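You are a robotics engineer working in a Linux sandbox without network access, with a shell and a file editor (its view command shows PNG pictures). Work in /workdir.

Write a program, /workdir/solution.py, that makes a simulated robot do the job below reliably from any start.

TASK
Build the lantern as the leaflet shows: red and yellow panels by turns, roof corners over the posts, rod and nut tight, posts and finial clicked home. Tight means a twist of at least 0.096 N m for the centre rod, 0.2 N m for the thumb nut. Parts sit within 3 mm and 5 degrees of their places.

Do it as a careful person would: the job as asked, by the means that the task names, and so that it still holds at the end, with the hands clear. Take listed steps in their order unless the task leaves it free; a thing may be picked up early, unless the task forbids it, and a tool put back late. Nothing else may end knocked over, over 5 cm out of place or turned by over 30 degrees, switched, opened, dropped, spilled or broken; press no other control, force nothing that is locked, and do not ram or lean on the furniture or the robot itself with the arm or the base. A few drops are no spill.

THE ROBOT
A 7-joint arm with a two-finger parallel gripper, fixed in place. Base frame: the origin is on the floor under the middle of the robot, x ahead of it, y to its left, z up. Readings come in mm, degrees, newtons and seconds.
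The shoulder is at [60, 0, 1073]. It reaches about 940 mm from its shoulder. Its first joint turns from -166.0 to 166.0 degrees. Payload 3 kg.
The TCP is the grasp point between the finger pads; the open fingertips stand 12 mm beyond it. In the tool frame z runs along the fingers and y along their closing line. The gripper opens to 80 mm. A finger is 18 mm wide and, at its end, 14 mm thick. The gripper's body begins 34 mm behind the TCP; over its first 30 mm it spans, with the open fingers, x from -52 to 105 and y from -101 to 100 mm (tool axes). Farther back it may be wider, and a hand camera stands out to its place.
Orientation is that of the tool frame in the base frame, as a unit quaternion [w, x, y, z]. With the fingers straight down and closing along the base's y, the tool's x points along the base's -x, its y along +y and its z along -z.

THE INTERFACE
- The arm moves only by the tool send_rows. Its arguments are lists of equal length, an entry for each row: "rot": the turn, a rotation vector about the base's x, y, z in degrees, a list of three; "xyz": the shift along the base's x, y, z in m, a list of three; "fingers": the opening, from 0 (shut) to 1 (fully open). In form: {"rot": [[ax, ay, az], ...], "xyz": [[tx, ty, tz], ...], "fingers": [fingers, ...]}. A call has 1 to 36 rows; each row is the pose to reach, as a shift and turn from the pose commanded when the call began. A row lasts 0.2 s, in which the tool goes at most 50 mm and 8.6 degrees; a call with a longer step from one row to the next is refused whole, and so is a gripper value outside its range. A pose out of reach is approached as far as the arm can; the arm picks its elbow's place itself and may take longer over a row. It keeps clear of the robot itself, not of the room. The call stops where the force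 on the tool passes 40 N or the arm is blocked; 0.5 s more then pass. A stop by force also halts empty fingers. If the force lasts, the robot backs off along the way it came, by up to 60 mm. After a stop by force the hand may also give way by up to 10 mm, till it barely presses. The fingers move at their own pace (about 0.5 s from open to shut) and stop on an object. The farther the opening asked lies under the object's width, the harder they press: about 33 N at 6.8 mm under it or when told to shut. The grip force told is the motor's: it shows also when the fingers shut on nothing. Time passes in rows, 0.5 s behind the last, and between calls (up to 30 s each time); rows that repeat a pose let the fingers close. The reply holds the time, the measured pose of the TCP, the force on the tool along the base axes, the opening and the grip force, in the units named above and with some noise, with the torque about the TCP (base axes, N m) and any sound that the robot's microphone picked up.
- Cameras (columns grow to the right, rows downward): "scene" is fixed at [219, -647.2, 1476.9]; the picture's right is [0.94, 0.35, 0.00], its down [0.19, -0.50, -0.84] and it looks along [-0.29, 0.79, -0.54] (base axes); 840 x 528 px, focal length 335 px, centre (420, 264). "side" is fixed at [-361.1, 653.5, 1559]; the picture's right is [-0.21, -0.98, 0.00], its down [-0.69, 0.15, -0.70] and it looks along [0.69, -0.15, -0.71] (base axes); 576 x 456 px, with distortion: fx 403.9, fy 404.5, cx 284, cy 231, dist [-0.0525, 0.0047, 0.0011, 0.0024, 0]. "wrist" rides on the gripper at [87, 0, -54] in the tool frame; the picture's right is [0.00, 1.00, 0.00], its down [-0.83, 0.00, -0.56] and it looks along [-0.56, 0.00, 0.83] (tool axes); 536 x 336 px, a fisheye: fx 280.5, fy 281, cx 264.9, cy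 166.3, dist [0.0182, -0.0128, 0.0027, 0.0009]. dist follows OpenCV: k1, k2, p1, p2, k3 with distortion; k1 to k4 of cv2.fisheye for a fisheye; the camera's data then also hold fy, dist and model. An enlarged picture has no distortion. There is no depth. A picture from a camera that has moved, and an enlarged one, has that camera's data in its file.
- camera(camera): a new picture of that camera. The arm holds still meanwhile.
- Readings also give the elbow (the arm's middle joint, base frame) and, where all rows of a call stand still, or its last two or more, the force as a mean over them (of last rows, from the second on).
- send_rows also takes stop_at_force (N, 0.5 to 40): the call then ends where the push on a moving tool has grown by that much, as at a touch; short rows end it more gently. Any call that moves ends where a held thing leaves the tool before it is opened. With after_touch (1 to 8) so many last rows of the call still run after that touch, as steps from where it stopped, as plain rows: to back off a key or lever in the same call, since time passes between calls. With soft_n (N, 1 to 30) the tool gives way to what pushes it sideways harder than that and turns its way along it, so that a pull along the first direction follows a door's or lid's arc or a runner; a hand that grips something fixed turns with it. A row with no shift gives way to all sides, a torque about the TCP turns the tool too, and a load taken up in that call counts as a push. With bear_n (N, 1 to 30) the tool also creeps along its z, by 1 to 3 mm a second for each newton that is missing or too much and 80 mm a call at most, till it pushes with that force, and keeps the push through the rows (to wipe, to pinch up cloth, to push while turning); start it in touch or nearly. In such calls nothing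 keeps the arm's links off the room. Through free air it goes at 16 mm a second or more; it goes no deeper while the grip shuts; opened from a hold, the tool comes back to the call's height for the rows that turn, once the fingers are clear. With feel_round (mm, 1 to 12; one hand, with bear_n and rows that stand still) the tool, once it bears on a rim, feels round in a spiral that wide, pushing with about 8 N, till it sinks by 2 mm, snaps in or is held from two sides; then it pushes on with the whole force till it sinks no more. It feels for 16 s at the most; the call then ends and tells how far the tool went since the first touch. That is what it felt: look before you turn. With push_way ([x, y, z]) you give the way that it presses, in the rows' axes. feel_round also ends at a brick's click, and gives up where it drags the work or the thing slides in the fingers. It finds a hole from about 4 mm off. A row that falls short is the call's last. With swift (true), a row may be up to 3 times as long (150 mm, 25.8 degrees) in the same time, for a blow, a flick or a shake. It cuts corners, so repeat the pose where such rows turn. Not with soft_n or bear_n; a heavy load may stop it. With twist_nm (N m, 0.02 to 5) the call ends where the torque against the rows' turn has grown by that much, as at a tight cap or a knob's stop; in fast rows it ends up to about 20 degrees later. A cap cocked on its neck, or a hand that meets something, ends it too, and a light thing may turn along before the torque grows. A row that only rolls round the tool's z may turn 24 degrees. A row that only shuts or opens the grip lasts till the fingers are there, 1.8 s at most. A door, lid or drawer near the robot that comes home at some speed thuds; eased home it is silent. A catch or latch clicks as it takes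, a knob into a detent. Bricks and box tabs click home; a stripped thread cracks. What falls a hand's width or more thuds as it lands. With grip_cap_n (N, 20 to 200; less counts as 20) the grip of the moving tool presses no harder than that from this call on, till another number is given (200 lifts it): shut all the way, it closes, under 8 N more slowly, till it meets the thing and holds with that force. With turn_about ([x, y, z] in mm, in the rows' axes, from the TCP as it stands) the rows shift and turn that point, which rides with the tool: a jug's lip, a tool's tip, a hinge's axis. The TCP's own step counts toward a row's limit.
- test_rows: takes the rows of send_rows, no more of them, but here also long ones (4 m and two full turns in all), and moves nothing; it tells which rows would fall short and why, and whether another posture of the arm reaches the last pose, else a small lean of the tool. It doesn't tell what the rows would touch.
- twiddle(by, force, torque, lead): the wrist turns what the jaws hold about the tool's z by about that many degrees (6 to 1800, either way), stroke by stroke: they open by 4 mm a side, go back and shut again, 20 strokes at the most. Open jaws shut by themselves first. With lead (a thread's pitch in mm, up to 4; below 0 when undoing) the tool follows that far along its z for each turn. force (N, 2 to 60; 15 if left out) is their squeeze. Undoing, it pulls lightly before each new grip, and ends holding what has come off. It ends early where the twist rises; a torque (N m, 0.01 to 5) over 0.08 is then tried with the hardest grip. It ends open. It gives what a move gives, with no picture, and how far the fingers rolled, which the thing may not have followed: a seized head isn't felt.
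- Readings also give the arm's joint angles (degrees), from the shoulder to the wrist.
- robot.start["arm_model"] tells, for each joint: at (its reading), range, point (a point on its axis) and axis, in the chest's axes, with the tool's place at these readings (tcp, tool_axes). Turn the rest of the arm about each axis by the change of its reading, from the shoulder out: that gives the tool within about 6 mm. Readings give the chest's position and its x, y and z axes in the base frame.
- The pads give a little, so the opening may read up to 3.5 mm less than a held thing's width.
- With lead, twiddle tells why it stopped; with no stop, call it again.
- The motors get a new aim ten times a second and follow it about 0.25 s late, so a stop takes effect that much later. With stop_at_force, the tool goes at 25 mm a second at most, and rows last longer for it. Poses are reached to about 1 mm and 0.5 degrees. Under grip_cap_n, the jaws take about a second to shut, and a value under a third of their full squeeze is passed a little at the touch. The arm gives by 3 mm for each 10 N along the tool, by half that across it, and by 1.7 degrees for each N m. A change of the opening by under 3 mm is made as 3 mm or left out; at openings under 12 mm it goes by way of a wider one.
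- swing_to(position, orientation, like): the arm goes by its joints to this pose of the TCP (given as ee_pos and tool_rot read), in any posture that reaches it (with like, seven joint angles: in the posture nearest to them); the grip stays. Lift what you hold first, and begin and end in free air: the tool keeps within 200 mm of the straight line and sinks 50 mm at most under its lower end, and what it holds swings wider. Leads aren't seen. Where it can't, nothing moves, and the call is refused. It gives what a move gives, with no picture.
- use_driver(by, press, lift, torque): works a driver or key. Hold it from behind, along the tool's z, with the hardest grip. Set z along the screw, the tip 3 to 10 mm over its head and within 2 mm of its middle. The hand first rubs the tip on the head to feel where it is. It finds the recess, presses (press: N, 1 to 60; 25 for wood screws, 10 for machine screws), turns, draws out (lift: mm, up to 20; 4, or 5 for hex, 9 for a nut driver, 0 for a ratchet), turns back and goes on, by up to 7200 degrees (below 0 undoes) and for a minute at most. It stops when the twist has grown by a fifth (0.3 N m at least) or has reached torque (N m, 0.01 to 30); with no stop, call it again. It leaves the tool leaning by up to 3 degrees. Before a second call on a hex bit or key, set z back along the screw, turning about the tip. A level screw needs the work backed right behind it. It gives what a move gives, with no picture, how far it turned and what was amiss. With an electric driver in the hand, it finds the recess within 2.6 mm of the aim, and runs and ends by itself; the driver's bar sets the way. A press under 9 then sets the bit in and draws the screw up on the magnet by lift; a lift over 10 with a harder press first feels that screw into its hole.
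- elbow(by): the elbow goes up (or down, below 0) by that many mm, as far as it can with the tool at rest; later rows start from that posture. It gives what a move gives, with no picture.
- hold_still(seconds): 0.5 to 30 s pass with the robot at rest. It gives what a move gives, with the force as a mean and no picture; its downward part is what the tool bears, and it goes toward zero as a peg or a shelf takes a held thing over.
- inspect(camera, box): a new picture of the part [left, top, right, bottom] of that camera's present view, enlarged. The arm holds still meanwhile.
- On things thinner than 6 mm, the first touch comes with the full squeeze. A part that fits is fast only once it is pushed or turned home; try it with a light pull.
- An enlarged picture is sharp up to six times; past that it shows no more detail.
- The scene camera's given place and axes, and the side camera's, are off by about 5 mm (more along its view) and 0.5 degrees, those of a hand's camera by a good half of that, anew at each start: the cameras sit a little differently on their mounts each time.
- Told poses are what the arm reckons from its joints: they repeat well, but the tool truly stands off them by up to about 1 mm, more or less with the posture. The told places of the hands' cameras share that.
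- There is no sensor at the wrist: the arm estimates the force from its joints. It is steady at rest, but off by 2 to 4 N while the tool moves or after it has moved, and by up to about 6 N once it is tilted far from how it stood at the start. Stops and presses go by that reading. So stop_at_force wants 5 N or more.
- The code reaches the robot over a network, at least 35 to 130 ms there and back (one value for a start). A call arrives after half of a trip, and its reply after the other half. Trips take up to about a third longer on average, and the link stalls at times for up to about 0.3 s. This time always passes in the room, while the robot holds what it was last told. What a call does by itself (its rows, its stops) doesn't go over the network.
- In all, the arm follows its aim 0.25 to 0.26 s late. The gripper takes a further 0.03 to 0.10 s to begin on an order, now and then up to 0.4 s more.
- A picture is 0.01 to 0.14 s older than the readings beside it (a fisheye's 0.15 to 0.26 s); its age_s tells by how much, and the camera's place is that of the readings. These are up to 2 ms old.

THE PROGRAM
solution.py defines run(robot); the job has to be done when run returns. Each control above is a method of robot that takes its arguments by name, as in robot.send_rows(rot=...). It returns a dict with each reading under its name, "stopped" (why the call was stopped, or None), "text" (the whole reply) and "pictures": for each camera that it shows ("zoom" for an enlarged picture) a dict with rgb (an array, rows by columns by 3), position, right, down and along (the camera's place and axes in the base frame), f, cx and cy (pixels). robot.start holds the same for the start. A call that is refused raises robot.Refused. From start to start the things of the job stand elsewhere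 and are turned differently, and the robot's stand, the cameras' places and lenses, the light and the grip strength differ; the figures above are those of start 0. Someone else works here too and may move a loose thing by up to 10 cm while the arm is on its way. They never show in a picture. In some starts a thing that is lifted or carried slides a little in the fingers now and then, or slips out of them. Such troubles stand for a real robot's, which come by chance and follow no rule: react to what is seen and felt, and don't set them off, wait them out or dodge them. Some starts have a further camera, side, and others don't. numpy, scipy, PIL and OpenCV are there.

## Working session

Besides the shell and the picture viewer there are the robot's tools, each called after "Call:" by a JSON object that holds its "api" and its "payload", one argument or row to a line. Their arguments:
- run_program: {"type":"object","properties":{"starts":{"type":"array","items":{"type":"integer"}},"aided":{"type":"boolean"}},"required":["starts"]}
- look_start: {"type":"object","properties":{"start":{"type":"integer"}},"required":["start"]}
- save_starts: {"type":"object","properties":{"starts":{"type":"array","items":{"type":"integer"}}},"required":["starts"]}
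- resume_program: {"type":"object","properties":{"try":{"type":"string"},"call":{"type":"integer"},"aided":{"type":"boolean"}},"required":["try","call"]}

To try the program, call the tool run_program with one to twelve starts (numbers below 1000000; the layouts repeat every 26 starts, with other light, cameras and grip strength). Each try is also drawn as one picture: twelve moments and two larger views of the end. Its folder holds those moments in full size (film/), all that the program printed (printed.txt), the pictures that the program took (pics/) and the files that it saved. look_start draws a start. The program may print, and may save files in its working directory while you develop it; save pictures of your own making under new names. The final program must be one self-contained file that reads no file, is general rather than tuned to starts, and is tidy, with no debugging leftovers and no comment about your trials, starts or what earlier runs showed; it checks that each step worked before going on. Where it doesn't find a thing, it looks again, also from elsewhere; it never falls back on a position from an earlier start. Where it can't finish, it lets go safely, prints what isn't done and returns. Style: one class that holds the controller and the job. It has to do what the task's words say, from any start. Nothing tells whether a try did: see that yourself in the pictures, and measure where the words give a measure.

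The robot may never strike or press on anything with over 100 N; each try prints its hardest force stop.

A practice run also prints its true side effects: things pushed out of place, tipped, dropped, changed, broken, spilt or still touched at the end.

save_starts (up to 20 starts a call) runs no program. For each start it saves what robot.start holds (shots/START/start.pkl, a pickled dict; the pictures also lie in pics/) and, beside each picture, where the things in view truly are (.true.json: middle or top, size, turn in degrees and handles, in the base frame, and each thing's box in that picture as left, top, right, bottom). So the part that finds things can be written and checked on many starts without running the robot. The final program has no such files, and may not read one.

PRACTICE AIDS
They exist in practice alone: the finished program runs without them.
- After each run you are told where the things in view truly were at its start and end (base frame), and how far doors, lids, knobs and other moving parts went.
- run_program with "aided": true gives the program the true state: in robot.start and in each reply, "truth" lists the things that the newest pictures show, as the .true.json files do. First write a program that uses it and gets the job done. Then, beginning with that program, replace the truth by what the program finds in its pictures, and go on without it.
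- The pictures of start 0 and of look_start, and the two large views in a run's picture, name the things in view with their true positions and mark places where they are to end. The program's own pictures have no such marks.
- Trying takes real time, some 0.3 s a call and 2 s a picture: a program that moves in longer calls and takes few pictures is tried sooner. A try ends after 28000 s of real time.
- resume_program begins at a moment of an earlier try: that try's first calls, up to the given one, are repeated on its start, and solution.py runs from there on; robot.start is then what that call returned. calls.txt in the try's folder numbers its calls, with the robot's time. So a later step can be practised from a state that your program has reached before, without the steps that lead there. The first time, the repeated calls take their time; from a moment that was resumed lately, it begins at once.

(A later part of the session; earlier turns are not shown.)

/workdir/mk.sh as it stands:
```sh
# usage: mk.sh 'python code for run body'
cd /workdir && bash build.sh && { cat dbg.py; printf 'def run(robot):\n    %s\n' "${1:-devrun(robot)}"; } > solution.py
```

```bash
cd /workdir && cat src/d_class.py
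```

```text
# ---------------------------------------------------------------- the robot and the job

FULL_STRETCH = 715.0
LEAST_STRETCH = 330.0
LEAST_RADIUS = 300.0
LAST_JOINT_MIDDLE = -45.0
# What is looked for on the table, with the match that counts as a find. The hand keeps clear of the leaflet's stand.
LEAST_SCORE = {"leaflet": 0.45, "roof": 0.45, "frame": 0.45, "post row": 0.4, "panel row": 0.35,
               "rod": 0.4, "lamp": 0.45, "nut": 0.5, "finial": 0.5}


class LanternBuilder:
    """Drives the arm and builds the lantern. A step that goes wrong raises RuntimeError."""

    def __init__(self, robot):
        self.robot = robot
        self.shoulder = np.add(robot.start["chest position"], robot.start["arm_model"]["point"][1])
        self.mount = np.eye(4)
        self.cast = np.zeros(2)
        self.table = None
        self.base = None
        self.spots = []
        self.things = []
        self.racks = []
        self.held = None
        self.hold = None
        self.way = None
        self.origin = None
        self.roof_grip = None
        self.roof_allowance = 0.5  # The nut drags the roof round a little as it comes tight.
        self.clicked = False
        self.no_thread = False
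        self.troubles = 0
        self.dice = np.random.default_rng(0)
        self.to_do = [kind for kind, seats in STEPS for _ in seats]
        self.read(robot.start)
        self.aim = self.tool
        self.opening = 80.0
        self.wide_view = self.view_of(robot.start["pictures"]["wrist"])

    # ------------------------------------------------------------ moving

    def read(self, reply):
        w, x, y, z = reply["tool_rot"]
        self.tool = pose(reply["ee_pos"], Rotation.from_quat([x, y, z, w]).as_rotvec(degrees=True))
        self.width, self.joints = reply["gripper_width"], reply["joint angles"]
        self.clicked = self.clicked or any(sound in (reply.get("heard") or "") for sound in ("snap", "click"))
        self.reply = reply
        return reply

    def rows(self, poses):
        return dict(rot=[turn_of(goal @ inv(self.aim)).tolist() for goal in poses],
                    xyz=[((goal - self.aim)[:3, 3] / 1000).tolist() for goal in poses],
                    fingers=[float(np.clip(self.opening / 80, 0, 1))] * len(poses))

    def send(self, poses, **options):
        """Sends the tool through the poses. False where it was stopped or fell short."""
        for first in range(0, len(poses), 21):
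            chunk = poses[first:first + 21]
            reply = self.read(self.robot.send_rows(**self.rows(chunk), **options))
            if reply["stopped"] or "short" in reply["text"]:
                self.aim = self.tool
                if self.held and "left the tool" in reply["text"]:
                    self.lose()
                return False
            self.aim = chunk[-1]
        return True

    def lose(self):
        """Notes that the held part has gone from the fingers; it is taken to be right below them."""
        part, self.held, where = self.held, None, self.tool @ self.hold
        part.pose = raised(where, self.table + TRAY_HEIGHT - moved(where, part.model.skin)[:, 2].min())
        self.opening = self.way.width + 10
        raise RuntimeError(f"the {part.kind} slipped out of the fingers")

    def posture(self, tool):
        """The tool's turn about the vertical from straight ahead of the arm, and its lean."""
        relative = spin(-bearing(tool[:3, 3] - self.shoulder)) @ tool @ inv(hand_pose((0, 0, 0)))
        *_, z, w = Rotation.from_matrix(relative[:3, :3]).as_quat()
        yaw = (2 * np.degrees(np.arctan2(z, w)) + 135) % 360 - 135
        return np.array([*turn_of(relative @ spin(-yaw))[:2], yaw])

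    def path(self, start, goal, step=40.0, turn_step=7.0):
        """Poses along a straight line, turning the way that keeps the last joint in its range."""
        first, last = self.posture(start), self.posture(goal)
        way = (goal - start)[:3, 3]
        line_points = start[:3, 3] - self.shoulder + np.linspace(0, 1, 11)[:, None] * way
        sweep = 10 * np.abs(np.diff(bearing(line_points.T))).max()
        count = int(max(norm(way) / step, (norm(last - first) + sweep) / turn_step)) + 1
        poses = []
        for share in np.arange(1, count + 1) / count:
            at, (*lean, yaw) = start[:3, 3] + share * way, first + share * (last - first)
            outward = pose(at, (0, 0, bearing(at - self.shoulder)))
            poses.append(outward @ pose(turn=(*lean, 0)) @ hand_pose((0, 0, 0), yaw))
        return poses

    def move(self, goal, step=40.0, **options):
        return self.send(self.path(self.aim, goal, step) + [goal], **options)

    def grip(self, opening):
        self.opening = opening
        self.send([self.aim] * 4)

    def unwind(self):
        """Over many moves the shoulder's joints wind up against each other; this swings them back, high up."""
        if abs(self.joints[2]) > (45 if self.troubles else 70):
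            azimuth = bearing(self.tool[:3, 3] - self.shoulder)
            goal = self.high_pose(azimuth)
            with suppress(RuntimeError):
                self.travel(goal)
            x, y, z, w = Rotation.from_matrix(goal[:3, :3]).as_quat()
            self.read(self.robot.swing_to(position=goal[:3, 3].tolist(), orientation=[w, x, y, z],
                                          like=[azimuth, -15, 0, 120, 0, 75, 0]))
            self.aim = self.tool

    def stretch(self, tool):
        """How far the wrist is from the shoulder."""
        arm = (tool[:3, 3] - self.shoulder) @ tool[:3, :3]
        return np.hypot(arm[2] - 207, norm(arm[:2]) - 88)

    def cramped(self, tool):
        """Whether the wrist is too near the robot's own column."""
        return norm((moved(tool, -207 * UP) - self.shoulder)[:2]) < LEAST_RADIUS

    def in_reach(self, tool):
        """The pose, drawn toward the robot or away from it as far as the arm needs."""
        outward = 3 * heading(bearing(tool[:3, 3] - self.shoulder))
        while self.stretch(tool) > FULL_STRETCH and norm(tool[:2, 3] - self.shoulder[:2]) > 400:
            tool = pose(-outward) @ tool
        while self.cramped(tool):
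            tool = pose(outward) @ tool
        return tool

    def can_pass(self, waypoints):
        """Whether the arm's joints can follow the waypoints from where it is."""
        poses = [step for start, goal in zip([self.aim, *waypoints], waypoints)
                 for step in self.path(start, goal, 400, 60)]
        return "would fall short" not in self.robot.test_rows(**self.rows(poses[:36]))

    # ------------------------------------------------------------ keeping clear

    def solids(self, *without):
        """The racks and all things but those named and the one held."""
        things = [thing for thing in self.things if not any(thing is other for other in (*without, self.held))]
        return self.racks + solids_of(things)

    @staticmethod
    def clearance(points, solids, ground):
        """How far the points keep from the solids and from the ground, up to 30 mm."""
        low, high = points.min(0) - 30, points.max(0) + 30
        least = min(30.0, low[2] + 30 - ground)
        for solid in solids:
            middle, extent = solid[0][:3, 3], np.abs(solid[0][:3, :3]) @ solid[1]
            if (middle + extent > low).all() and (middle - extent < high).all():
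                near = points[(np.abs(points - middle) < extent + 30).all(1)]
                least = min(least, distances(near, [solid]).min(initial=30))
        return least

    def above_things(self, tool):
        """The pose, raised as far as the empty hand needs to be well clear."""
        while self.clearance(moved(tool, hand_skin(80)), self.solids(), self.table) < 25:
            tool = self.in_reach(raised(tool, 15))
        return tool

    def route(self, goal):
        """Waypoints to the goal through free air: straight, or else over the things, as low as may be."""
        load = hand_skin(max(self.opening, self.width))
        if self.held:
            load = np.vstack([load, moved(self.hold, self.held.model.skin)])
        solids, ground = self.solids(), self.table + TRAY_HEIGHT

        def room(tool):
            return self.clearance(moved(tool, load), solids, ground)

        def clear(start, end, margin):
            return all(room(tool) >= margin for tool in self.path(start, end, 12))

        start = self.aim
        if clear(start, goal, 18):
            return [goal]
        for margin in (8, 2, -2):
            for height in np.arange(max(start[2, 3], goal[2, 3]), self.table + 520, 20):
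                up, over = (self.in_reach(raised(end, height - end[2, 3])) for end in (start, goal))
                if (min(room(up), room(over)) >= 18 and clear(start, up, min(margin, room(start) - 1))
                        and clear(over, goal, min(margin, room(goal) - 1)) and clear(up, over, 18)):
                    return [up, over, goal]
        raise RuntimeError("there is no clear way")

    def travel(self, goal):
        """Goes to the goal through free air. A held part goes down among other things by feel."""
        waypoints = self.route(goal) if self.table else [goal]
        if self.held and len(waypoints) > 1 and waypoints[-2][2, 3] > goal[2, 3] + 5:
            self.pass_through(waypoints[:-1])
            if not self.move(goal, 10, stop_at_force=12):
                raise RuntimeError(f"the {self.held.kind} met something")
        else:
            self.pass_through(waypoints)

    def pass_through(self, waypoints):
        goal = waypoints[-1]
        poses = [step for start, end in zip([self.aim, *waypoints], waypoints)
                 for step in [*self.path(start, end), end]]
        if not self.send(poses + [goal]):
            raise RuntimeError("the arm did not get through")
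        if norm((self.tool - goal)[:3, 3]) > 1.5 or norm(turn_of(self.tool @ inv(goal))) > 1:
            self.aim = self.tool
            self.move(goal)

    def stances(self, part, where, grasp, rise, opening, best_yaw=20, slack=0):
        """The usable tool poses for a grasp of the part at a pose, as (cost, spin), best first."""
        solids, options = self.solids(part), []
        ground = min(moved(where, part.model.skin)[:, 2].min(), self.table + TRAY_HEIGHT)
        for angle in part.model.spins:
            tool = where @ spin(angle) @ grasp
            lean_side, lean_out, yaw = self.posture(tool)
            stretch = max(self.stretch(tool), self.stretch(raised(tool, rise))) - slack
            lean = np.hypot(lean_side, lean_out) - slack
            too_near = self.stretch(tool) < LEAST_STRETCH or (self.cramped(tool) and not slack)
            if too_near or stretch > FULL_STRETCH or lean > 80 or not -105 < yaw < 195:
                continue
            hand = moved(tool, hand_skin(opening))
            room = self.clearance(hand, solids, -np.inf) + slack
            for height in (25, 50, 80, 120):
                if self.troubles and room > 1.5:
                    room = min(room, self.clearance(hand + height * UP, solids, -np.inf) + slack)
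            arm_room = self.clearance(moved(tool, ARM_SKIN), [], ground) + slack
            if room > 1.5 and arm_room > 8 and moved(tool, skin(fingers(opening), 30))[:, 2].min() + slack > ground:
                strain = 3 * ramp(stretch, 685, FULL_STRETCH) + abs(yaw - best_yaw) / 100
                options.append((40 / min(room, 15) + 40 / arm_room + strain, angle))
        return sorted(options)

    # ------------------------------------------------------------ looking

    def view_of(self, picture):
        axes = Rotation.from_matrix(np.stack([picture["right"], picture["down"], picture["along"]], 1))
        self.tool[:3, :3] = axes.as_matrix() @ LENS[:3, :3].T
        image = cv2.GaussianBlur(picture["rgb"].astype(np.float32), (0, 0), 0.8)
        return SimpleNamespace(
            tool=self.tool, camera=self.tool @ LENS @ self.mount, cast=self.cast, image=image, edges=edge_field(image),
            focal=np.array([picture["f"], picture.get("fy", picture["f"])]),
            centre=np.array([picture["cx"], picture["cy"]]) - 0.5,
            fisheye=picture["dist"] if picture.get("model") == "fisheye" else None,
            hand=placed(self.tool, fingers(self.width) + PALM[:1]))

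    def look(self):
        return self.view_of(self.robot.camera(camera="wrist")["pictures"]["wrist"])

    def look_at(self, points, margin=8.0):
        """An enlarged picture of the points, with a margin in mm."""
        wide = SimpleNamespace(**{**vars(self.wide_view), "camera": self.tool @ LENS @ self.mount})
        size = np.array(wide.image.shape[1::-1])
        pixels = np.clip(project(wide, points), 0, size)
        scale = wide.focal[0] / norm(points.mean(0) - wide.camera[:3, 3])
        span = int(max(np.ptp(pixels, axis=0).max() + 2 * margin * scale, 95 * scale, 60))
        if span > size.min():
            return self.look()
        corner = np.clip((pixels.min(0) + pixels.max(0) - span) / 2, 0, size - span).astype(int)
        reply = self.robot.inspect(camera="wrist", box=[*corner.tolist(), *(corner + span).tolist()])
        return self.view_of(reply["pictures"]["zoom"])

    def viewpoint(self, target, yaw, lean, distance):
        """The pose from which the camera has the target in the middle; yaw is from straight ahead."""
        tool = hand_pose(target, bearing(target - self.shoulder) + yaw, lean)
        return self.in_reach(tool @ pose(-moved(LENS, (0, -0.07 * distance, distance))))

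    def fit(self, views, thing, start, spread, parts=(), **options):
        """The pose near the start, in the views, of a thing or of a whole made of these parts."""
        others = self.solids(thing, *parts)
        if self.held and self.held is not thing:
            others += placed(self.tool @ self.hold, self.held.model.solids)
        return fit_outline(views, thing.model, start, spread, others=others, **options)

    def colour_maps(self, kind, views, without):
        """Where the views show the colour of a kind of thing, other than on things that are known."""
        colour = SHAPES[kind].colour
        alike = [thing for thing in self.things if thing is not without and thing.model.colour in colour
                 and (self.troubles or thing.kind != "leaflet")]
        return likeness(views, colour, solids_of(alike))

    def search(self, kind, views, rests, places, spread, without=None, hints=()):
        """The best match for a kind of thing in the views: in one of the rests at one of the places, or near a hint."""
        model, maps = SHAPES[kind], self.colour_maps(kind, views, without)
        best = SimpleNamespace(kind=kind, model=model, pose=None, seat=None, score=0.0)
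        for start in [*hints, *colour_places(maps, model, rests, places, 12)]:
            others = self.solids(without) + (placed(start, model.rack) if without is None else [])
            found = fit_outline(views, model, start, spread, pose(moved(start, model.middle)), others)
            inside, around = (colour_share(maps, moved(found.pose, p)) for p in (model.inside, model.around))
            score = found.support * (inside - 0.5 * around) * ramp(found.seen, 0.1, 0.35)
            if score > best.score:
                best.pose, best.score = found.pose, score
        return best

    def high_pose(self, azimuth, radius=400.0, lean=5.0):
        height = self.table + 430 if self.table else self.shoulder[2] + 100
        return hand_pose(self.shoulder * (1, 1, 0) + radius * heading(azimuth) + height * UP, azimuth, lean)

    def overview(self, *where):
        self.travel(self.high_pose(*where))
        return self.look()

    def floor_plan(self, step):
        """A grid of all places that the arm could get at."""
        places = grid(950, step)
        return places[norm(places, axis=1) > 330] + self.shoulder * (1, 1, 0)

    def table_places(self, views, centre, reach):
        """The places within reach of a point that the views show on the table top."""
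        places = self.floor_plan(4)
        places = places[norm(places[:, :2] - centre[:2], axis=1) < reach]
        circle = 40 * heading(np.arange(0, 360, 45)) + self.table * UP
        return places[colour_share(likeness(views, "warm"), places[:, None] + circle) > 0.35]

    def bare_places(self, views):
        """The places on the table top that no known thing covers."""
        places = self.table_places(views, self.base.pose[:3, 3], 640)
        return places[distances(places + (self.table + 12) * UP, solids_of(self.things)) > 0]

    def find_base(self):
        """Sweeps round from where the hand is till the base shows, and measures it."""
        self.things = []
        here = np.clip(np.round(bearing(self.tool[:3, 3] - self.shoulder) / 30) * 30, 0, 60)
        rests = [pose(height * UP, (0, 0, angle)) for angle in range(0, 60, 12)
                 for height in self.shoulder[2] - np.arange(220, 450, 16)]
        views = [self.overview(here)]
        for azimuth in sorted({30, 60, 0, 90, -30, -60} - {here}, key=lambda a: abs(a - (here + 35) / 2)):
            views.append(self.overview(azimuth))
            base = self.search("base", views, rests, self.floor_plan(10), (8, 8, 8, 0, 0, 5))
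            if base.score > 0.45:
                self.base, self.table, base.seat = base, base.pose[2, 3], np.eye(4)
                self.things.append(base)
                return self.calibrate()
        raise RuntimeError("the base was not found")

    def calibrate(self):
        """Looks at the base from all sides to learn how the camera sits on the hand."""
        views, top = [], moved(self.base.pose, BASE_HEIGHT * UP)
        for yaw, lean in ((-90, 0), (0, -25), (0, 0), (0, 20), (90, 0), (180, 0)):
            self.travel(self.viewpoint(top, yaw, lean, 250 + 2 * max(lean, 0)))
            views.append(self.look_at(moved(self.base.pose, self.base.model.edges[:, :3])))
        for _ in range(4):
            rough = max((self.fit(views, self.base, raised(self.base.pose, height), (5, 5, 5, 0, 0, 2),
                                  mount_spread=(2.5, 2.5, 2.5, 0.4, 0.4, 0.4)) for height in (0, -7, 7, -14, 14)),
                        key=lambda found: found.support)
            self.base.pose = rough.pose
            if rough.support > 0.78:
                break
        for view in views:
            view.camera = view.camera @ rough.mount
        fine = self.fit(views, self.base, rough.pose, (2, 2, 2, 0, 0, 1), mount_spread=(1, 1, 1, 0.3, 0.3, 0.3))
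        if fine.support < 0.78:
            raise RuntimeError("the base could not be measured")
        self.base.pose, self.table, self.mount = fine.pose, fine.pose[2, 3], self.mount @ rough.mount @ fine.mount
        facing = pose(self.base.pose[:3, 3], (0, 0, self.ahead()))
        self.spots = [facing @ pose((-150, y, 0)) for y in (0, -45, 45, -90, 90)]

    def ahead(self):
        return bearing(self.base.pose[:3, 3] - self.shoulder)

    def table_view(self, side, lean=5.0):
        """A wide view of the table, from so many degrees beside the base."""
        distance = apart(self.base.pose, pose(self.shoulder))
        return self.overview(self.ahead() + side, distance - (180 - abs(side) if lean > 0 else 100), lean)

    def survey(self, kinds):
        """Finds the things of these kinds, with further views where one doesn't show."""
        views = [self.table_view(side) for side in (33, 0, -27)]
        if len(self.things) == 1:
            wood = project(views[1], moved(self.base.pose, self.base.model.inside * 0.5 + 20 * UP))
            wood_tint = np.median(sample(tint(views[1].image), wood[None])[0], 0)
            self.cast[:] = np.clip(wood_tint - (0.45, 0.24), -0.12, 0.12)
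        further = [15, -15, 48, -42]
        for kind in kinds:
            spread = (15, 15, 2, 0, 0, 4) if kind == "leaflet" else (5, 5, 1, 0, 0, 2 if "row" in kind else 6)
            thing = self.search(kind, views, self.rests(kind), self.bare_places(views), spread)
            while thing.score < LEAST_SCORE[kind] and further:
                views.append(self.table_view(further.pop(0), -5))
                thing = self.search(kind, views, self.rests(kind), self.bare_places(views), spread)
            if thing.score >= LEAST_SCORE[kind]:
                self.racks += placed(thing.pose, thing.model.rack)
                self.things += self.unracked(thing, views) if "row" in kind else [thing]

    def rests(self, kind):
        """The ways in which a kind of thing is laid out."""
        tray = (self.table + TRAY_HEIGHT) * UP
        if kind == "leaflet":
            return [pose((self.table + 2) * UP, (0, 0, self.ahead() + a)) @ pose(turn=(0, -60, 0))
                    for a in range(-40, 41, 8)]
        if kind == "finial":
            lying = [pose(height * UP, (0, tilt, 0)) @ pose(-SHAPES[kind].middle)
                     for tilt, height in ((83, 11), (60, 8.3))]
            return [pose(tray)] + [pose(tray, (0, 0, angle)) @ rest for angle in range(0, 360, 30) for rest in lying]
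        if "row" in kind:
            return [pose(tray, (0, 0, self.ahead() + angle)) for angle in range(-30, 31, 3)]
        spins = SHAPES[kind].spins
        angles = [0] if spins is ROUND else range(0, spins[1], 6)
        return [pose(tray + (6.5 if kind == "frame" else 0) * UP, (0, 0, angle)) for angle in angles]

    def unracked(self, row, views):
        """The six parts of a row."""
        parts = []
        for place in ROW:
            kind, where = "post", row.pose @ pose(place)
            if row.kind == "panel row":
                top = moved(where, [(x, 0, z) for x in range(-20, 21, 8) for z in (120, 125, 130)])
                kind = max(("red", "yellow"), key=lambda colour: colour_share(likeness(views, colour), top)) + " panel"
            parts.append(SimpleNamespace(kind=kind, model=SHAPES[kind], pose=where, seat=None))
        return parts
```

```bash
cd /workdir && cat src/f_steps.py src/g_run.py; sed -n 262,300p src/e_job.py
```

```text
    # ------------------------------------------------------------ fitting

    def line_up(self, goal):
        """Brings the held part's foot, in free air, to where it is with the tool at the goal."""
        self.move(goal, 10)
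        for _ in range(3):
            miss = ((goal - self.tool) @ self.hold)[:3, 3]
            if norm(miss[:2]) < 0.3 and abs(miss[2]) < 1:
                break
            self.move(pose(miss) @ self.aim)

    def lower(self, home, height, step=2.0, **options):
        """Aims straight down for a height above home. Gives the height that the tool reached."""
        self.move(raised(self.aim, home[2, 3] + height - self.aim[2, 3]), step, **options)
        return self.tool[2, 3] - home[2, 3]

    def rise(self, height):
        self.move(self.in_reach(raised(self.aim, height)), 15)

    def enter(self, home, gate, tries):
        """Lowers the held part past a gate; where it lands on a rim, tries close by. Gives home, moved
        to where the part went in."""
        across = unit(home[:3, 1] * (1, 1, 0))
        offsets = NEAR_TRIES[:tries, :2] * self.way.pitch @ [np.cross(UP, across), across]
        if self.lower(home, gate + 7, 5, stop_at_force=12) > gate + 9:
            raise RuntimeError(f"the {self.held.kind} met something")
        for offset in offsets:
            shifted = pose(offset) @ home
            self.line_up(raised(shifted, gate + 6.5))
            if self.lower(shifted, gate - 2.7) < gate:
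                return shifted
            self.lower(shifted, gate + 6.5, 10)
            self.check_grip()
        raise RuntimeError(f"the {self.held.kind} does not go in")

    def set_down(self, home):
        """Lowers the held part till its seat bears it."""
        height = self.lower(home, 4, 5, stop_at_force=12)
        if height < 7:
            height = self.lower(home, -4.5)
            self.lower(home, height, 10)
        if not -3 < height < 2.2:
            raise RuntimeError(f"the {self.held.kind} does not come to rest on its seat")

    def push_home(self, home):
        """Pushes the held part ever harder till it clicks, or as hard as the grip allows."""
        height = self.lower(home, 3, 4, stop_at_force=12)
        for depth in (6, 9, 12, 15):
            height = self.lower(home, -depth, 3)
            if self.clicked or self.reply["stopped"] or height < -2.5:
                break
        self.lower(home, height, 10)
        if height > 5:
            raise RuntimeError(f"the {self.held.kind} jams")

    def press_home(self, part):
        """Presses on the top of a part with a shut finger till it clicks."""
        grasps = axial_grasps(2 * part.model.middle[2] + 10, (0, 8, -8, 16, -16), cost=0.3)
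        options = [(extra + cost, spin(angle) @ grasp @ pose((0, 7, 0)))
                   for extra, grasp in grasps for cost, angle in self.stances(part, part.pose, grasp, 30, 14)]
        if not options:
            raise RuntimeError(f"the arm finds no way to press on the {part.kind}")
        start = raised(part.pose @ min(options, key=lambda option: option[0])[1], 7)
        self.grip(0)
        self.travel(raised(start, 25))
        self.move(start, stop_at_force=12)
        self.move(raised(start, -19), 1, stop_at_force=33)
        self.move(start)
        if not self.clicked:
            raise RuntimeError(f"the {part.kind} does not click")

    def stroke(self, centre, turn):
        """The tool's poses as it turns a part so far down its thread."""
        return [raised(turned(self.aim, centre, -angle * UP), -angle / 360 * THREAD_LEAD)
                for angle in np.linspace(0, turn, int(abs(turn) / 8) + 2)]

    def start_thread(self, home):
        """Presses the held part lightly on its thread and gives it most of a turn. The thread has to bear it."""
        if self.lower(home, THREAD_LENGTH + 3, 5, stop_at_force=12) > THREAD_LENGTH + 6:
            raise RuntimeError(f"the {self.held.kind} does not get down to its thread")
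        self.lower(home, THREAD_LENGTH - 4.2)
        stroke = self.stroke((self.aim @ self.hold)[:3, 3], self.posture(self.aim)[2] + 100)
        self.no_thread = self.send(stroke) and self.tool[2, 3] < self.aim[2, 3] + 1.9
        if self.no_thread:
            self.send(stroke[::-1])
            raise RuntimeError(f"the {self.held.kind} finds no thread")
        self.move(raised(self.aim, self.tool[2, 3] - self.aim[2, 3]))

    def reach_round(self, part, yaw):
        """Brings the open fingers round a part on its thread."""
        way = HANDLING[part.kind]
        top = moved(part.pose, way.grasps[0][1][:3, 3])
        grip, self.opening = hand_pose(top, bearing(top - self.shoulder) + yaw), way.width + 10
        if norm(top - self.tool[:3, 3]) > 30:
            self.travel(raised(grip, 45))
        self.move(grip, 10)

    def loosen(self, part):
        """Turns a tight part most of a turn back."""
        self.reach_round(part, -80)
        self.grip(0)
        self.send(self.stroke(self.aim[:3, 3], -260))
        self.grip(HANDLING[part.kind].width + 10)

    def twiddle(self, part, by, torque):
        """Takes the part on its thread anew and turns it. Gives the turn, and whether the twist stopped it."""
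        self.reach_round(part, 100)
        reply = self.read(self.robot.twiddle(by=by, force=30, torque=torque, lead=THREAD_LEAD))
        self.aim, self.opening = self.tool, HANDLING[part.kind].width + 10
        off_middle = self.joints[6] - LAST_JOINT_MIDDLE
        self.send([self.aim @ spin(-share * off_middle) for share in np.linspace(0, 0.25, 7)])
        above_seat = part.pose[2, 3] - (self.base.pose @ part.seat)[2, 3]
        part.pose = raised(part.pose, -min(reply["fingers rolled"] / 360 * THREAD_LEAD, above_seat))
        return reply["fingers rolled"], "twist" in (reply["stopped"] or "")

    def tighten(self, part):
        """Runs the part down its thread, then turns it till it twice stands a twist well over the least."""
        least, turned = HANDLING[part.kind].twist, 0
        while turned < 2 * 360 * THREAD_LENGTH / THREAD_LEAD:
            turn, stopped = self.twiddle(part, 1800, 0.07)
            turned += max(turn, 200)
            if stopped:
                break
        part.pose, stood = self.base.pose @ part.seat, 0
        for margin in (1.5, 1.5, 1.5, 1.3, 1.3, 1.15, 1.15):
            stood = stood + 1 if self.twiddle(part, 150, margin * least)[1] else 0
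            if stood == 2:
                return
        raise RuntimeError(f"the {part.kind} does not get tight")

    def misplacement(self, part):
        """How far the part sits from its seat, by a picture from here; None where it doesn't show there."""
        part.pose = self.base.pose @ part.seat
        view = self.look_at(moved(part.pose, part.model.skin))
        lean = 1.2 if part.kind in PANELS else 0.4
        found = self.fit([view], part, part.pose, (0.7, 0.7, 1.5, lean, lean, 0 if part.model.spins is ROUND else 2))
        error = inv(part.pose) @ found.pose
        return (norm(error[:3, 3]), norm(turn_of(error))) if found.support > 0.42 else None

    def confirm(self, part, tolerance=3):
        """Rises from a fitted part and looks whether it sits in its place, from other sides too if in doubt."""
        self.rise(50)
        for yaw in (None, -40, 60):
            if yaw:
                self.travel(self.above_things(self.viewpoint(moved(part.pose, part.model.middle), yaw, -20, 250)))
            error = self.misplacement(part)
            if error and error[0] < tolerance and error[1] < 4:
                return
        raise RuntimeError(f"the {part.kind} does not sit in its place")

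    def roof_turn(self):
        """Measures how far the roof's corners are turned from the posts."""
        (roof,), _ = self.built(["roof"])
        for yaw in (-20, 60, 20):
            self.travel(self.above_things(self.viewpoint(roof.pose[:3, 3] - 50 * UP, yaw, 12, 360)))
            if self.measure_lantern(("base", "post"), 3):
                view = self.look_at(moved(roof.pose, roof.model.skin), 12)
                found = max((self.fit([view], roof, roof.pose @ spin(angle), (1, 1, 1, 0.3, 0.3, 2))
                             for angle in range(-25, 26, 5)), key=lambda found: found.support)
                if found.support > 0.6:
                    return turn_of(inv(roof.pose) @ found.pose)[2]
        raise RuntimeError("the roof does not sit in its place")

    def square_roof(self):
        """Turns the loose roof by its boss till its corners are over the posts."""
        for _ in range(5):
            self.rise(50)
            error = self.roof_turn() - self.roof_allowance
            if abs(error) < 1.5:
                return
            grip, self.opening = self.base.pose @ self.roof_grip, HANDLING["roof"].width + 14
            self.travel(raised(grip, 50))
            if not self.move(grip, stop_at_force=12):
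                raise RuntimeError("the fingers met something at the roof")
            self.grip(0)
            self.move(turned(grip, self.base.pose[:3, 3], -error * UP))
            self.roof_grip = inv(self.base.pose) @ self.aim
            self.grip(HANDLING["roof"].width + 14)
        raise RuntimeError("the roof does not stay square")

    def install(self, seat):
        """Takes the held part to its seat, fits it and lets go."""
        part, way = self.held, self.way
        for attempt, yaw in enumerate((0, 35, -35)):
            try:
                seat = self.present(seat, yaw)
                home = self.home(seat)
                for gate in way.gates:
                    home = self.enter(home, gate, 15 + 5 * attempt)
                (self.start_thread if way.twist else self.push_home if way.clicks else self.set_down)(home)
                break
            except RuntimeError as trouble:
                if not self.held or attempt == 2:
                    raise
                print(f"Trying again, as {trouble}.")
                self.draw_out(seat)
                self.unwind()
        self.held, part.seat = None, seat
        part.pose = raised(self.base.pose @ seat, THREAD_LENGTH - 1 if way.twist else 0)
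        if part.kind == "roof":
            self.roof_grip = inv(self.base.pose) @ self.tool
        self.grip(way.width + 10)

    def draw_out(self, seat):
        """Lifts the held part out of the lantern."""
        height = self.home(seat)[2, 3] + self.way.hover - self.aim[2, 3]
        if height > 0 and apart(self.tool @ self.hold, self.base.pose) < 100:
            self.move(raised(self.aim, height), 10)

    # ------------------------------------------------------------ the whole job

    def back_off(self, seat):
        """Puts down what is still held, opens the fingers and rises. A part out of its rack goes on the table."""
        try:
            if self.held:
                self.draw_out(seat)
                out_of_rack = self.way.racked and (self.tool @ self.hold)[2, 3] > self.origin[2, 3] + 12
                self.put_down(self.table_seat() if out_of_rack else self.origin)
        except (RuntimeError, self.robot.Refused) as trouble:
            print(f"Letting go here, as {trouble}.")
            if self.held:
                self.lower(pose(self.table * UP), 15, 3, stop_at_force=8)
                self.held.pose, self.held, self.opening = self.tool @ self.hold, None, self.way.width + 20
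        self.grip(self.opening)
        self.rise(50)

    def table_seat(self):
        """A pose on the table at which the arm can stand the held part."""
        for spot in self.free_spots(self.held, [np.eye(4)]):
            for _, angle in self.seatings(self.held, self.way, spot, inv(self.hold), 3)[:5]:
                there = spot @ spin(angle) @ inv(self.hold)
                if self.can_pass([raised(there, 45), there]):
                    return spot @ spin(angle)
        raise RuntimeError(f"there is no room to put the {self.held.kind} down")

    def fetch(self, part, seat):
        """Takes a part for its seat. It is looked for anew unless it stands untouched in its rack."""
        way = HANDLING[part.kind]
        if way.aside:
            self.watch_lantern(way)
        if self.no_thread and part.kind == "nut":
            self.turn_over(part)
        for _ in range(5):
            if self.troubles or not way.racked:
                self.locate(part)
            choice = self.plan(part, way, [self.base.pose @ seat])
            if choice:
                return self.pick(part, way, *choice[:2])
            if self.troubles:
                self.rescue(part)
            self.troubles = max(self.troubles, 1)
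            self.unwind()
        raise RuntimeError(f"the {part.kind} does not stay upright")

    def fasten(self, part):
        """Makes a part that sits on its seat fast, and checks it."""
        way = HANDLING[part.kind]
        if part.kind in ("roof", "nut"):
            self.square_roof()
        if way.twist:
            self.tighten(part)
        if way.clicks and not self.clicked:
            self.confirm(part, 6)
            self.press_home(part)
        self.confirm(part)
        turn = self.roof_turn() if part.kind == "nut" else 0
        if abs(turn) > 4:
            self.roof_allowance = np.clip(self.roof_allowance - turn / 2, -2.5, 2.5)
            self.loosen(part)
            raise RuntimeError("the roof has turned with the nut")

    def fill(self, kind, seat):
        """Gets a part of this kind into the seat."""
        if not self.loose(kind):
            self.survey([name for name in LEAST_SCORE if name.split()[0] in kind])
        part = min(self.loose(kind), key=lambda thing: apart(thing.pose, pose(self.shoulder)), default=None)
        if part is None:
            raise RuntimeError(f"no {kind} was found")
        for attempt in range(6):
            self.troubles = attempt
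            try:
                self.unwind()
                if part.seat is None:
                    self.fetch(part, seat)
                    self.install(seat)
                return self.fasten(part)
            except (RuntimeError, self.robot.Refused) as trouble:
                print(f"Trying again, as {trouble}.")
                self.back_off(seat)
                if part.seat is not None and not self.misplacement(part):
                    part.seat = None
        raise RuntimeError(f"the {kind} could not be fitted")

    def build(self):
        for attempt in range(3):
            try:
                self.find_base()
                break
            except RuntimeError:
                if attempt == 2:
                    raise
        self.survey(LEAST_SCORE)
        self.spots += [pose(roof.pose[:3, 3], (0, 0, self.ahead())) for roof in self.loose("roof")]
        for kind, seats in STEPS:
            for seat in sorted(seats, key=lambda seat: -apart(self.base.pose @ seat, pose(self.shoulder))):
                self.fill(kind, seat)
                self.to_do.remove(kind)
        self.rise(60)


def run(robot):
    builder = LanternBuilder(robot)
    try:
        builder.build()
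        print("The lantern is built.")
    except (RuntimeError, robot.Refused) as trouble:
        print(f"Stopped, as {trouble}. Not fitted: {', '.join(builder.to_do)}.")
        if on_rim:
            self.locate(part)
            if part.pose[:3, 2] @ top < 0:
                part.pose = end_over_end(part)
            self.reposition(part, RIM_TO_FACE, self.handy_spots(part, RIM_TO_FACE))

    def built(self, kinds):
        """The fitted parts of these kinds, and their model as one."""
        parts = [thing for thing in self.things if thing.kind in kinds and thing.seat is not None]
        return parts, combined([(part.model, part.seat) for part in parts])

    def measure_lantern(self, guides, spread, reach=0, least_shift=0):
        """Follows the base, and what is built on it, where it has slid. False where the guides don't show."""
        parts, model = self.built(guides)
        view = self.look_at(moved(self.base.pose, model.edges[:, :3]), 2 * spread + reach)
        whole = SimpleNamespace(kind="lantern", model=model)
        spreads = (spread, spread, 0.5, 0, 0, 0.7 * spread)
        fits = [self.fit([view], whole, pose(shift) @ self.base.pose, spreads, parts) for shift in grid(reach, 30)]
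        found = max(fits, key=lambda found: found.support * ramp(found.seen, 0, 0.2))
        if found.support < 0.5:
            return False
        if norm(moved(found.pose - self.base.pose, 50 * np.eye(3)), axis=1).max() >= least_shift:
            change = found.pose @ inv(self.base.pose)
            for thing in self.things:
                if thing.seat is not None:
                    thing.pose = change @ thing.pose
        return True

    def watch_lantern(self, way, yaw=0):
        """Looks at the lantern from high up, and finds it again if it has been moved. A big part is held
        aside meanwhile; as that view is a poor one, only a clear shift counts."""
        height = np.median(self.built(way.guides)[1].edges[:, 2])
        aside = way.aside if self.held else 0
        for _ in range(3):
            lookout = self.viewpoint(moved(self.base.pose, height * UP), yaw, -15, 480 - 1.1 * height)
            side = np.sign((self.tool - lookout)[:3, 3] @ lookout[:3, 1]) or 1
            self.travel(self.in_reach(lookout @ pose((0, side * aside, 0))))
            if self.measure_lantern(way.guides, 3, least_shift=4.5 if aside else 0):
                return
```

```bash
cd /workdir && ls runs/045_start79 && sed -n 1,140p runs/045_start79/calls.txt | tr '\n' ';' ; cat runs/045_start79/printed.txt; ls runs | tail -20
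```

```text
calls.txt
film
film.png
pics
printed.txt
solution.py
1 2.2 s send_rows;2 2.2 s camera;3 4.4 s send_rows;4 4.5 s camera;5 16.0 s send_rows;6 16.0 s inspect;7 20.1 s send_rows;8 20.1 s inspect;9 22.1 s send_rows;10 22.1 s inspect;11 23.7 s send_rows;12 23.8 s inspect;13 27.8 s send_rows;14 27.8 s inspect;15 31.4 s send_rows;16 31.5 s inspect;17 38.4 s send_rows;18 41.5 s send_rows;19 41.6 s camera;20 44.2 s send_rows;21 44.2 s camera;22 46.4 s send_rows;23 46.4 s camera;24 76.5 s test_rows;25 81.1 s send_rows;26 81.1 s inspect;27 82.3 s send_rows;28 84.3 s send_rows;29 85.8 s send_rows;30 88.0 s send_rows;31 92.8 s send_rows;32 92.9 s inspect;33 93.1 s inspect;34 93.2 s inspect;35 98.9 s test_rows;36 102.9 s send_rows;37 104.5 s send_rows;38 106.0 s send_rows;39 110.7 s send_rows;40 112.7 s swing_to;41 115.3 s send_rows;42 115.3 s inspect;43 119.0 s send_rows;44 119.0 s inspect;45 121.8 s send_rows;46 121.8 s inspect;47 129.3 s send_rows;48 129.4 s camera;49 133.2 s send_rows;50 133.2 s camera;51 135.8 s send_rows;52 135.8 s camera;53 146.8 s send_rows;54 146.8 s inspect;55 150.5 s send_rows;56 150.5 s inspect;57 153.3 s send_rows;58 153.3 s inspect;59 176.7 s test_rows;60 179.5 s send_rows;61 179.6 s inspect;62 180.6 s send_rows;63 182.6 s send_rows;64 183.5 s send_rows;65 184.9 s send_rows;66 186.4 s send_rows;67 189.8 s send_rows;68 189.9 s inspect;69 192.5 s send_rows;70 192.5 s inspect;71 195.3 s send_rows;72 195.4 s inspect;73 220.9 s test_rows;74 223.7 s send_rows;75 223.8 s inspect;76 224.8 s send_rows;77 226.9 s send_rows;78 227.8 s send_rows;79 229.2 s send_rows;80 230.7 s send_rows;81 234.5 s send_rows;82 234.6 s inspect;83 237.6 s send_rows;84 237.6 s inspect;85 240.4 s send_rows;86 240.4 s inspect;87 263.5 s test_rows;88 266.3 s send_rows;89 266.3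 s inspect;90 267.4 s send_rows;91 269.4 s send_rows;92 270.4 s send_rows;93 271.7 s send_rows;94 273.3 s send_rows;95 276.6 s send_rows;96 276.7 s inspect;97 279.7 s send_rows;98 279.8 s inspect;99 283.2 s send_rows;100 283.2 s inspect;101 306.9 s test_rows;102 309.4 s send_rows;103 309.6 s inspect;104 310.6 s send_rows;105 312.6 s send_rows;106 313.6 s send_rows;107 315.0 s send_rows;108 316.6 s send_rows;109 320.1 s send_rows;110 320.2 s inspect;111 323.0 s send_rows;112 323.1 s inspect;113 326.4 s send_rows;114 326.5 s inspect;115 346.5 s test_rows;116 348.9 s send_rows;117 348.9 s inspect;118 350.0 s send_rows;119 352.0 s send_rows;120 353.0 s send_rows;121 354.3 s send_rows;122 355.9 s send_rows;Trying again, as the rod slipped out of the fingers.
Trying again, as the fingers met something at the rod.
Trying again, as the fingers met something at the rod.
Trying again, as the fingers met something at the rod.
Trying again, as the fingers met something at the rod.
Trying again, as the fingers met something at the rod.
Stopped, as the rod could not be fitted. Not fitted: rod, lamp, post, post, post, post, post, post, red panel, red panel, red panel, yellow panel, yellow panel, yellow panel, frame, roof, nut, finial.
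043_start66
043_start67
043_start68
044_start69
044_start70
044_start71
044_start72
045_start73
045_start74
045_start75
045_start76
045_start77
045_start78
045_start79
045_start80
045_start81
045_start82
045_start83
045_start84
046_start79
```

```bash
cd /workdir && ls shots | head -30 && cat >> src/z_dev.py <<'EOF'

def mid(robot):
    """Makes a resumed start look like a first one."""
    import glob
    s0=pickle.load(open(sorted(glob.glob('/workdir/shots/*/start.pkl'))[0],'rb'))
    robot.start['arm_model']=s0['arm_model']; robot.start['pictures']=robot.camera(camera='wrist')['pictures']
    return robot
EOF
bash mk.sh 'devrun(mid(robot),None,lying("rod",(704,371,748),45))' && tail -3 solution.py
```

```text
0
1
10
11
12
13
14
15
16
17
18
19
2
20
21
22
23
24
25
3
4
5
6
7
8
9
    return robot
def run(robot):
    devrun(mid(robot),None,lying("rod",(704,371,748),45))
```

Call:
{"api": "resume_program", "payload": {
  "try": "045_start79",
  "call": 40,
  "aided": true
}}

```text
start 79: the program ran to its end; ended at 568 s after 131 calls; force stops 0; side effects: none; picture: runs/047_start79/film.png
truly, at the start (base frame, mm): lantern base middle [573.0, 429.0, 763.0], turned 6.0 degrees; red panel middle [711.0, 322.0, 814.0], turned -135.0 degrees; yellow panel middle [817.0, 215.0, 814.0], turned -135.0 degrees; red panel middle [746.0, 286.0, 814.0], turned -135.0 degrees; yellow panel middle [852.0, 180.0, 814.0], turned -135.0 degrees; red panel middle [781.0, 251.0, 814.0], turned -135.0 degrees; yellow panel middle [887.0, 145.0, 814.0], turned -135.0 degrees; tube lamp middle [776.0, 114.0, 785.0], turned 148.0 degrees; spoked top frame middle [651.0, 170.0, 760.0], turned -45.0 degrees; lantern roof middle [304.0, 530.0, 772.0],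 turned -45.0 degrees; centre rod middle [241.0, 686.0, 848.0], turned 45.0 degrees; thumb nut middle [725.0, 18.0, 754.0], turned 45.0 degrees; roof finial middle [167.0, 581.0, 759.0], turned -122.0 degrees; corner post middle [294.0, 753.0, 820.0], turned 45.0 degrees; corner post middle [329.0, 718.0, 820.0], turned 45.0 degrees; corner post middle [364.0, 682.0, 820.0], turned 45.0 degrees
truly, at the end (base frame, mm): lantern base middle [573.0, 429.0, 763.0], turned 6.0 degrees; red panel middle [711.0, 322.0, 814.0], turned -135.0 degrees; yellow panel middle [817.0, 216.0, 814.0], turned -135.0 degrees; red panel middle [746.0, 286.0, 814.0], turned -135.0 degrees; yellow panel middle [852.0, 180.0, 814.0], turned -135.0 degrees; red panel middle [781.0, 251.0, 814.0], turned -135.0 degrees; yellow panel middle [887.0, 145.0, 814.0], turned -135.0 degrees; tube lamp middle [776.0, 114.0, 785.0], turned 148.0 degrees; spoked top frame middle [651.0, 170.0, 760.0], turned -45.0 degrees; lantern roof middle [304.0, 530.0, 772.0], turned -45.0 degrees; centre rod middle [573.0, 429.0, 874.0], turned 34.0 degrees; thumb nut middle [725.0, 18.0, 754.0], turned 45.0 degrees; roof finial middle [163.0, 583.0, 759.0], turned 172.0 degrees; corner post middle [294.0, 753.0, 820.0], turned 45.0 degrees; corner post middle [329.0, 718.0, 820.0], turned 45.0 degrees; corner post middle [364.0, 682.0, 820.0], turned 45.0 degrees
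DONE
step 1 real 468 s sim 568.2
```

```bash
cd /workdir && cut -c1-220 runs/047_start79/log.txt | tail -50; grep -n "stop_at_force" runs/047_start79/trace.txt | cut -c1-200 | head
```

```text
 plan rod 0 NONE tests 0 0.3s
 plan rod 1 pick [  4. -14.  18.] 536 tests 1 2.3s
 fit20 #33 rod q=0.78 seen 0.91 d [-0.5 0.3 0.1 | -0.0 0.0 -0.1]  true-fit [ 0.1 -0.1 -1.3] tilt 90/90.2 yaw -45
   #35 send_rows {'stop_at_force': 12}: stopped in row 2: the force on the tool changed by as much as was asked; the commanded pose now lies on the row's line, as far along as the tool got
 picked #38 w 14.9 g 38
   #43 send_rows {'stop_at_force': 8}: stopped in row 4: the force on the tool changed by as much as was asked; the commanded pose now lies on the row's line, as far along as the tool got
 put down #45 [551.8 298.8 747.7 | -116.4 20.6 116.4] [ 12.  10. 129.]
 joints [-25, 56, 58, 109, -43, 56, -106] UNWOUND [30, -32, 1, 136, 0, 71, 0]
 search21 #51 rod 0.01 [463.4 329.7 748.3 | 2.3 0.3 -0.0] true-fit [  -5.8    6.3 -100.3] tilt 90/2.3 yaw 70 0.2s
 search22 #53 rod 0.05 [430.5 330.1 739.4 | 0.8 -0.1 -0.0] true-fit [ 27.6   3.4 -91.3] tilt 90/0.8 yaw 70 0.5s
 search23 #53 rod 0.69 [552.5 299.4 747.7 | -117.0 20.0 116.5] true-fit [-0.2 -0.7  0.8] tilt 90/90.3 yaw 70 5.6s
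 fit24 #53 rod q=0.86 seen 0.87 d [0.1 -0.0 0.0 | -0.0 -0.1 0.1] settle 0 of 0.86 0.86 0.36 0.87 0.48 0.40 0.47 0.55 0.63 0.55 0.41 0.34 0.44 0.39 0.37 0.47 0.86 0.86 0.86 0.43 0.27 0.37 0.43 0.87 0.08 0.87 0.87 0.86 0.8
 plan rod H NONE tests 0 0.1s
   #54 test_rows {}: would fall short: row 6, 7, 8 (row 6: joint 6 at its end (1 is at the shoulder); short by 11.0 mm and 15.0 degrees; another posture of the arm reaches the last pose)
   #55 test_rows {}: would fall short: row 6, 7, 8 (row 6: joint 6 at its end (1 is at the shoulder); short by 14.0 mm and 14.0 degrees; another posture of the arm reaches the last pose)
   #56 test_rows {}: would fall short: row 6, 7, 8 (row 6: joint 6 at its end (1 is at the shoulder); short by 14.0 mm and 19.0 degrees; another posture of the arm reaches the last pose)
   #57 test_rows {}: would fall short: row 6, 7, 8 (row 6: joint 6 at its end (1 is at the shoulder); short by 9.0 mm and 9.0 degrees; another posture of the arm reaches the last pose)
   #58 test_rows {}: would fall short: row 6, 7, 8 (row 6: joint 6 at its end (1 is at the shoulder); short by 6.0 mm and 8.0 degrees; another posture of the arm reaches the last pose)
   #59 test_rows {}: would fall short: row 6, 7, 8 (row 6: joint 6 at its end (1 is at the shoulder); short by 16.0 mm and 20.0 degrees; another posture of the arm reaches the last pose)
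   #60 test_rows {}: would fall short: row 6, 7, 8 (row 6: joint 6 at its end (1 is at the shoulder); short by 21.0 mm and 22.0 degrees; another posture of the arm reaches the last pose)
   #61 test_rows {}: would fall short: row 7 (row 7: joint 6 at its end (1 is at the shoulder); short by 41.0 mm and 0.0 degrees; another posture of the arm reaches the last pose)
   #62 test_rows {}: would fall short: row 6, 7, 8 (row 6: joint 6 at its end (1 is at the shoulder); short by 21.0 mm and 21.0 degrees; no clear posture reaches the last pose from here; it does with the tool turned by [
   #63 test_rows {}: would fall short: row 6, 7, 8 (row 6: joint 6 at its end (1 is at the shoulder); short by 18.0 mm and 23.0 degrees; no clear posture reaches the last pose from here; it does with the tool turned by [
 plan rod 0 pick [-23. -13. 120.] 416 tests 11 8.0s
 fit25 #66 rod q=0.79 seen 0.69 d [-0.1 0.2 0.1 | 0.0 0.0 -0.1]  true-fit [-0.2 -0.9  0.7] tilt 90/90.1 yaw 70
 picked #70 w 15.2 g 38
   #74 send_rows {'stop_at_force': 8}: stopped in row 4: the force on the tool changed by as much as was asked; the commanded pose now lies on the row's line, as far along as the tool got
 put down #76 [486.7 298.6 740.1 | 0.0 0.0 69.9] [ 40. -51.  38.]
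 joints [-63, 78, 71, 157, 10, -23, -104] UNWOUND [31, -32, 1, 136, 0, 71, 0]
 search26 #82 rod 0.53 [485.8 300.1 747.9 | 1.7 0.0 -0.0] true-fit [ 0.2  1.9 -7.8] tilt 0/1.7 yaw -86 0.2s
 search27 #84 rod 0.49 [485.7 299.2 746.9 | 0.2 0.1 -0.0] true-fit [ 0.1  0.2 -6.9] tilt 0/0.2 yaw -86 0.3s
 search28 #84 rod 0.77 [486.3 299.2 740.6 | 0.1 -0.2 69.9] true-fit [-0.1  0.1 -0.6] tilt 0/0.2 yaw -86 6.0s
 fit29 #84 rod q=0.82 seen 1.00 d [-0.0 -0.0 -0.0 | 0.2 -0.1 -0.0] settle 0 of 0.82 0.83 0.56 0.63 0.49 0.42 0.85 0.84 0.44 0.31 0.83 0.29 0.31 0.37 0.28 0.84 0.83 0.25 0.86 0.28 0.19 0.41 0.84 0.63 0.24 0.84 true-fit [-
 plan rod H pick [ 0. -0. 20.] 435 tests 1 0.5s
 fit30 #87 rod q=0.82 seen 0.99 d [0.6 0.2 -0.0 | 0.2 -0.1 0.0]  true-fit [-0.5  0.2 -0.5] tilt 0/0.4 yaw -86
 picked #91 w 7.6 g 38
 fit31 #93 lantern q=1.00 seen 0.94 d [-0.3 1.2 0.2 | 0.0 0.0 0.0]  true-fit [ 0.5 -1.6 -0.3] tilt 0/0.0 yaw 6
 fit32 #95 rod held q=0.83 seen 0.94 d [-1.3 -0.5 0.9 | 0.0 0.4 0.0] foot [-0.  -0.6  0.8] first 0.82 true-fit [-0.9 -0.4  1. ] tilt 15/15.4 yaw -99
 fit33 #99 lantern q=1.00 seen 0.89 d [0.1 -1.2 -0.2 | 0.0 0.0 0.0]  true-fit [ 0.3 -0.3 -0.1] tilt 0/0.0 yaw 6
 fit34 #101 rod held q=0.85 seen 0.90 d [0.1 -0.1 -0.1 | 0.0 -0.1 0.0] foot [-0.3 -0.1 -0.1] first 0.83 true-fit [ 1.5 -0.5  0.1] tilt 0/0.2 yaw 47
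 put [  0.   0. 147.] 590
 entered #108 gate 9.8 at [0. 0.] calls 6 7.1>7.3
   #117 twiddle {'by': 1800, 'force': 30, 'torque': 0.07, 'lead': 1.25}: fingers rolled: 1110.0 / strokes: 7
   #121 twiddle {'by': 1800, 'force': 30, 'torque': 0.07, 'lead': 1.25}: fingers rolled: 795.0 / strokes: 7 / stopped: the twist at the wrist rose to the torque asked for
   #124 twiddle {'by': 150, 'force': 30, 'torque': 0.14400000000000002, 'lead': 1.25}: fingers rolled: 2.0 / strokes: 2 / stopped: the twist at the wrist rose to the torque asked for
   #127 twiddle {'by': 150, 'force': 30, 'torque': 0.14400000000000002, 'lead': 1.25}: fingers rolled: 2.0 / strokes: 2 / stopped: the twist at the wrist rose to the torque asked for
 lows 10.5>11.0 3.3>7.3
 fit35 #130 rod q=0.82 seen 0.99 d [-0.2 0.4 0.0 | -0.1 0.0 0.0]  true-fit [ 0.5 -0.9 -0.2] tilt 0/0.1 yaw 34
!! DONE
== saved end call 130 real 468 s sim 568.2 {'send_rows': 163, 'camera': 4, 'inspect': 17, 'test_rows': 38, 'swing_to': 8, 'twiddle': 128}
19:35 send_rows t226.1 [638.1, 303.9, 762.6] w26.4 g0 F[1.4, 2.0, 0.3] J[-1, 48, 26, 109, -42, 17, 9] {'stop_at_force': 12}
22:38 send_rows t230.6 [637.8, 303.7, 791.8] w14.9 g38 F[0.3, 1.4, -2.4] J[-4, 44, 29, 110, -39, 20, 7] {'stop_at_force': 20}
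25:41 send_rows t240.5 [546.5, 301.2, 805.0] w14.9 g38 F[-1.5, -0.5, -0.7] J[-26, 56, 59, 111, -44, 56, -105] {'stop_at_force': 12}
26:42 send_rows t245.2 [546.2, 300.9, 764.5] w14.9 g38 F[0.6, 1.0, -0.8] J[-23, 60, 54, 109, -47, 53, -104] {'stop_at_force': 8}
27:43 send_rows t246.6 [546.7, 300.9, 762.5] w14.9 g38 F[2.0, 1.2, 0.4] J[-23, 60, 54, 109, -47, 52, -104] {'stop_at_force': 8}
37:68 send_rows t302.9 [454.0, 334.5, 755.2] w27.7 g0 F[2.1, -0.9, 3.5] J[92, 44, -40, 136, 17, 3, -116] {'stop_at_force': 12}
39:70 send_rows t306.4 [453.7, 334.2, 784.6] w15.2 g38 F[0.7, -0.5, -2.1] J[96, 40, -45, 138, 15, 6, -116] {'stop_at_force': 20}
42:73 send_rows t317.9 [483.7, 291.5, 848.7] w15.2 g38 F[-0.2, 2.8, -0.1] J[-55, 82, 70, 151, 11, -27, -106] {'stop_at_force': 8}
43:74 send_rows t319.3 [483.4, 291.5, 844.7] w15.2 g38 F[0.1, 0.7, 1.6] J[-55, 83, 69, 151, 10, -27, -106] {'stop_at_force': 8}
53:89 send_rows t358.5 [486.0, 298.2, 920.9] w22.1 g0 F[0.5, 0.5, 2.3] J[26, 8, 9, 133, -2, 38, -19] {'stop_at_force': 12}
```

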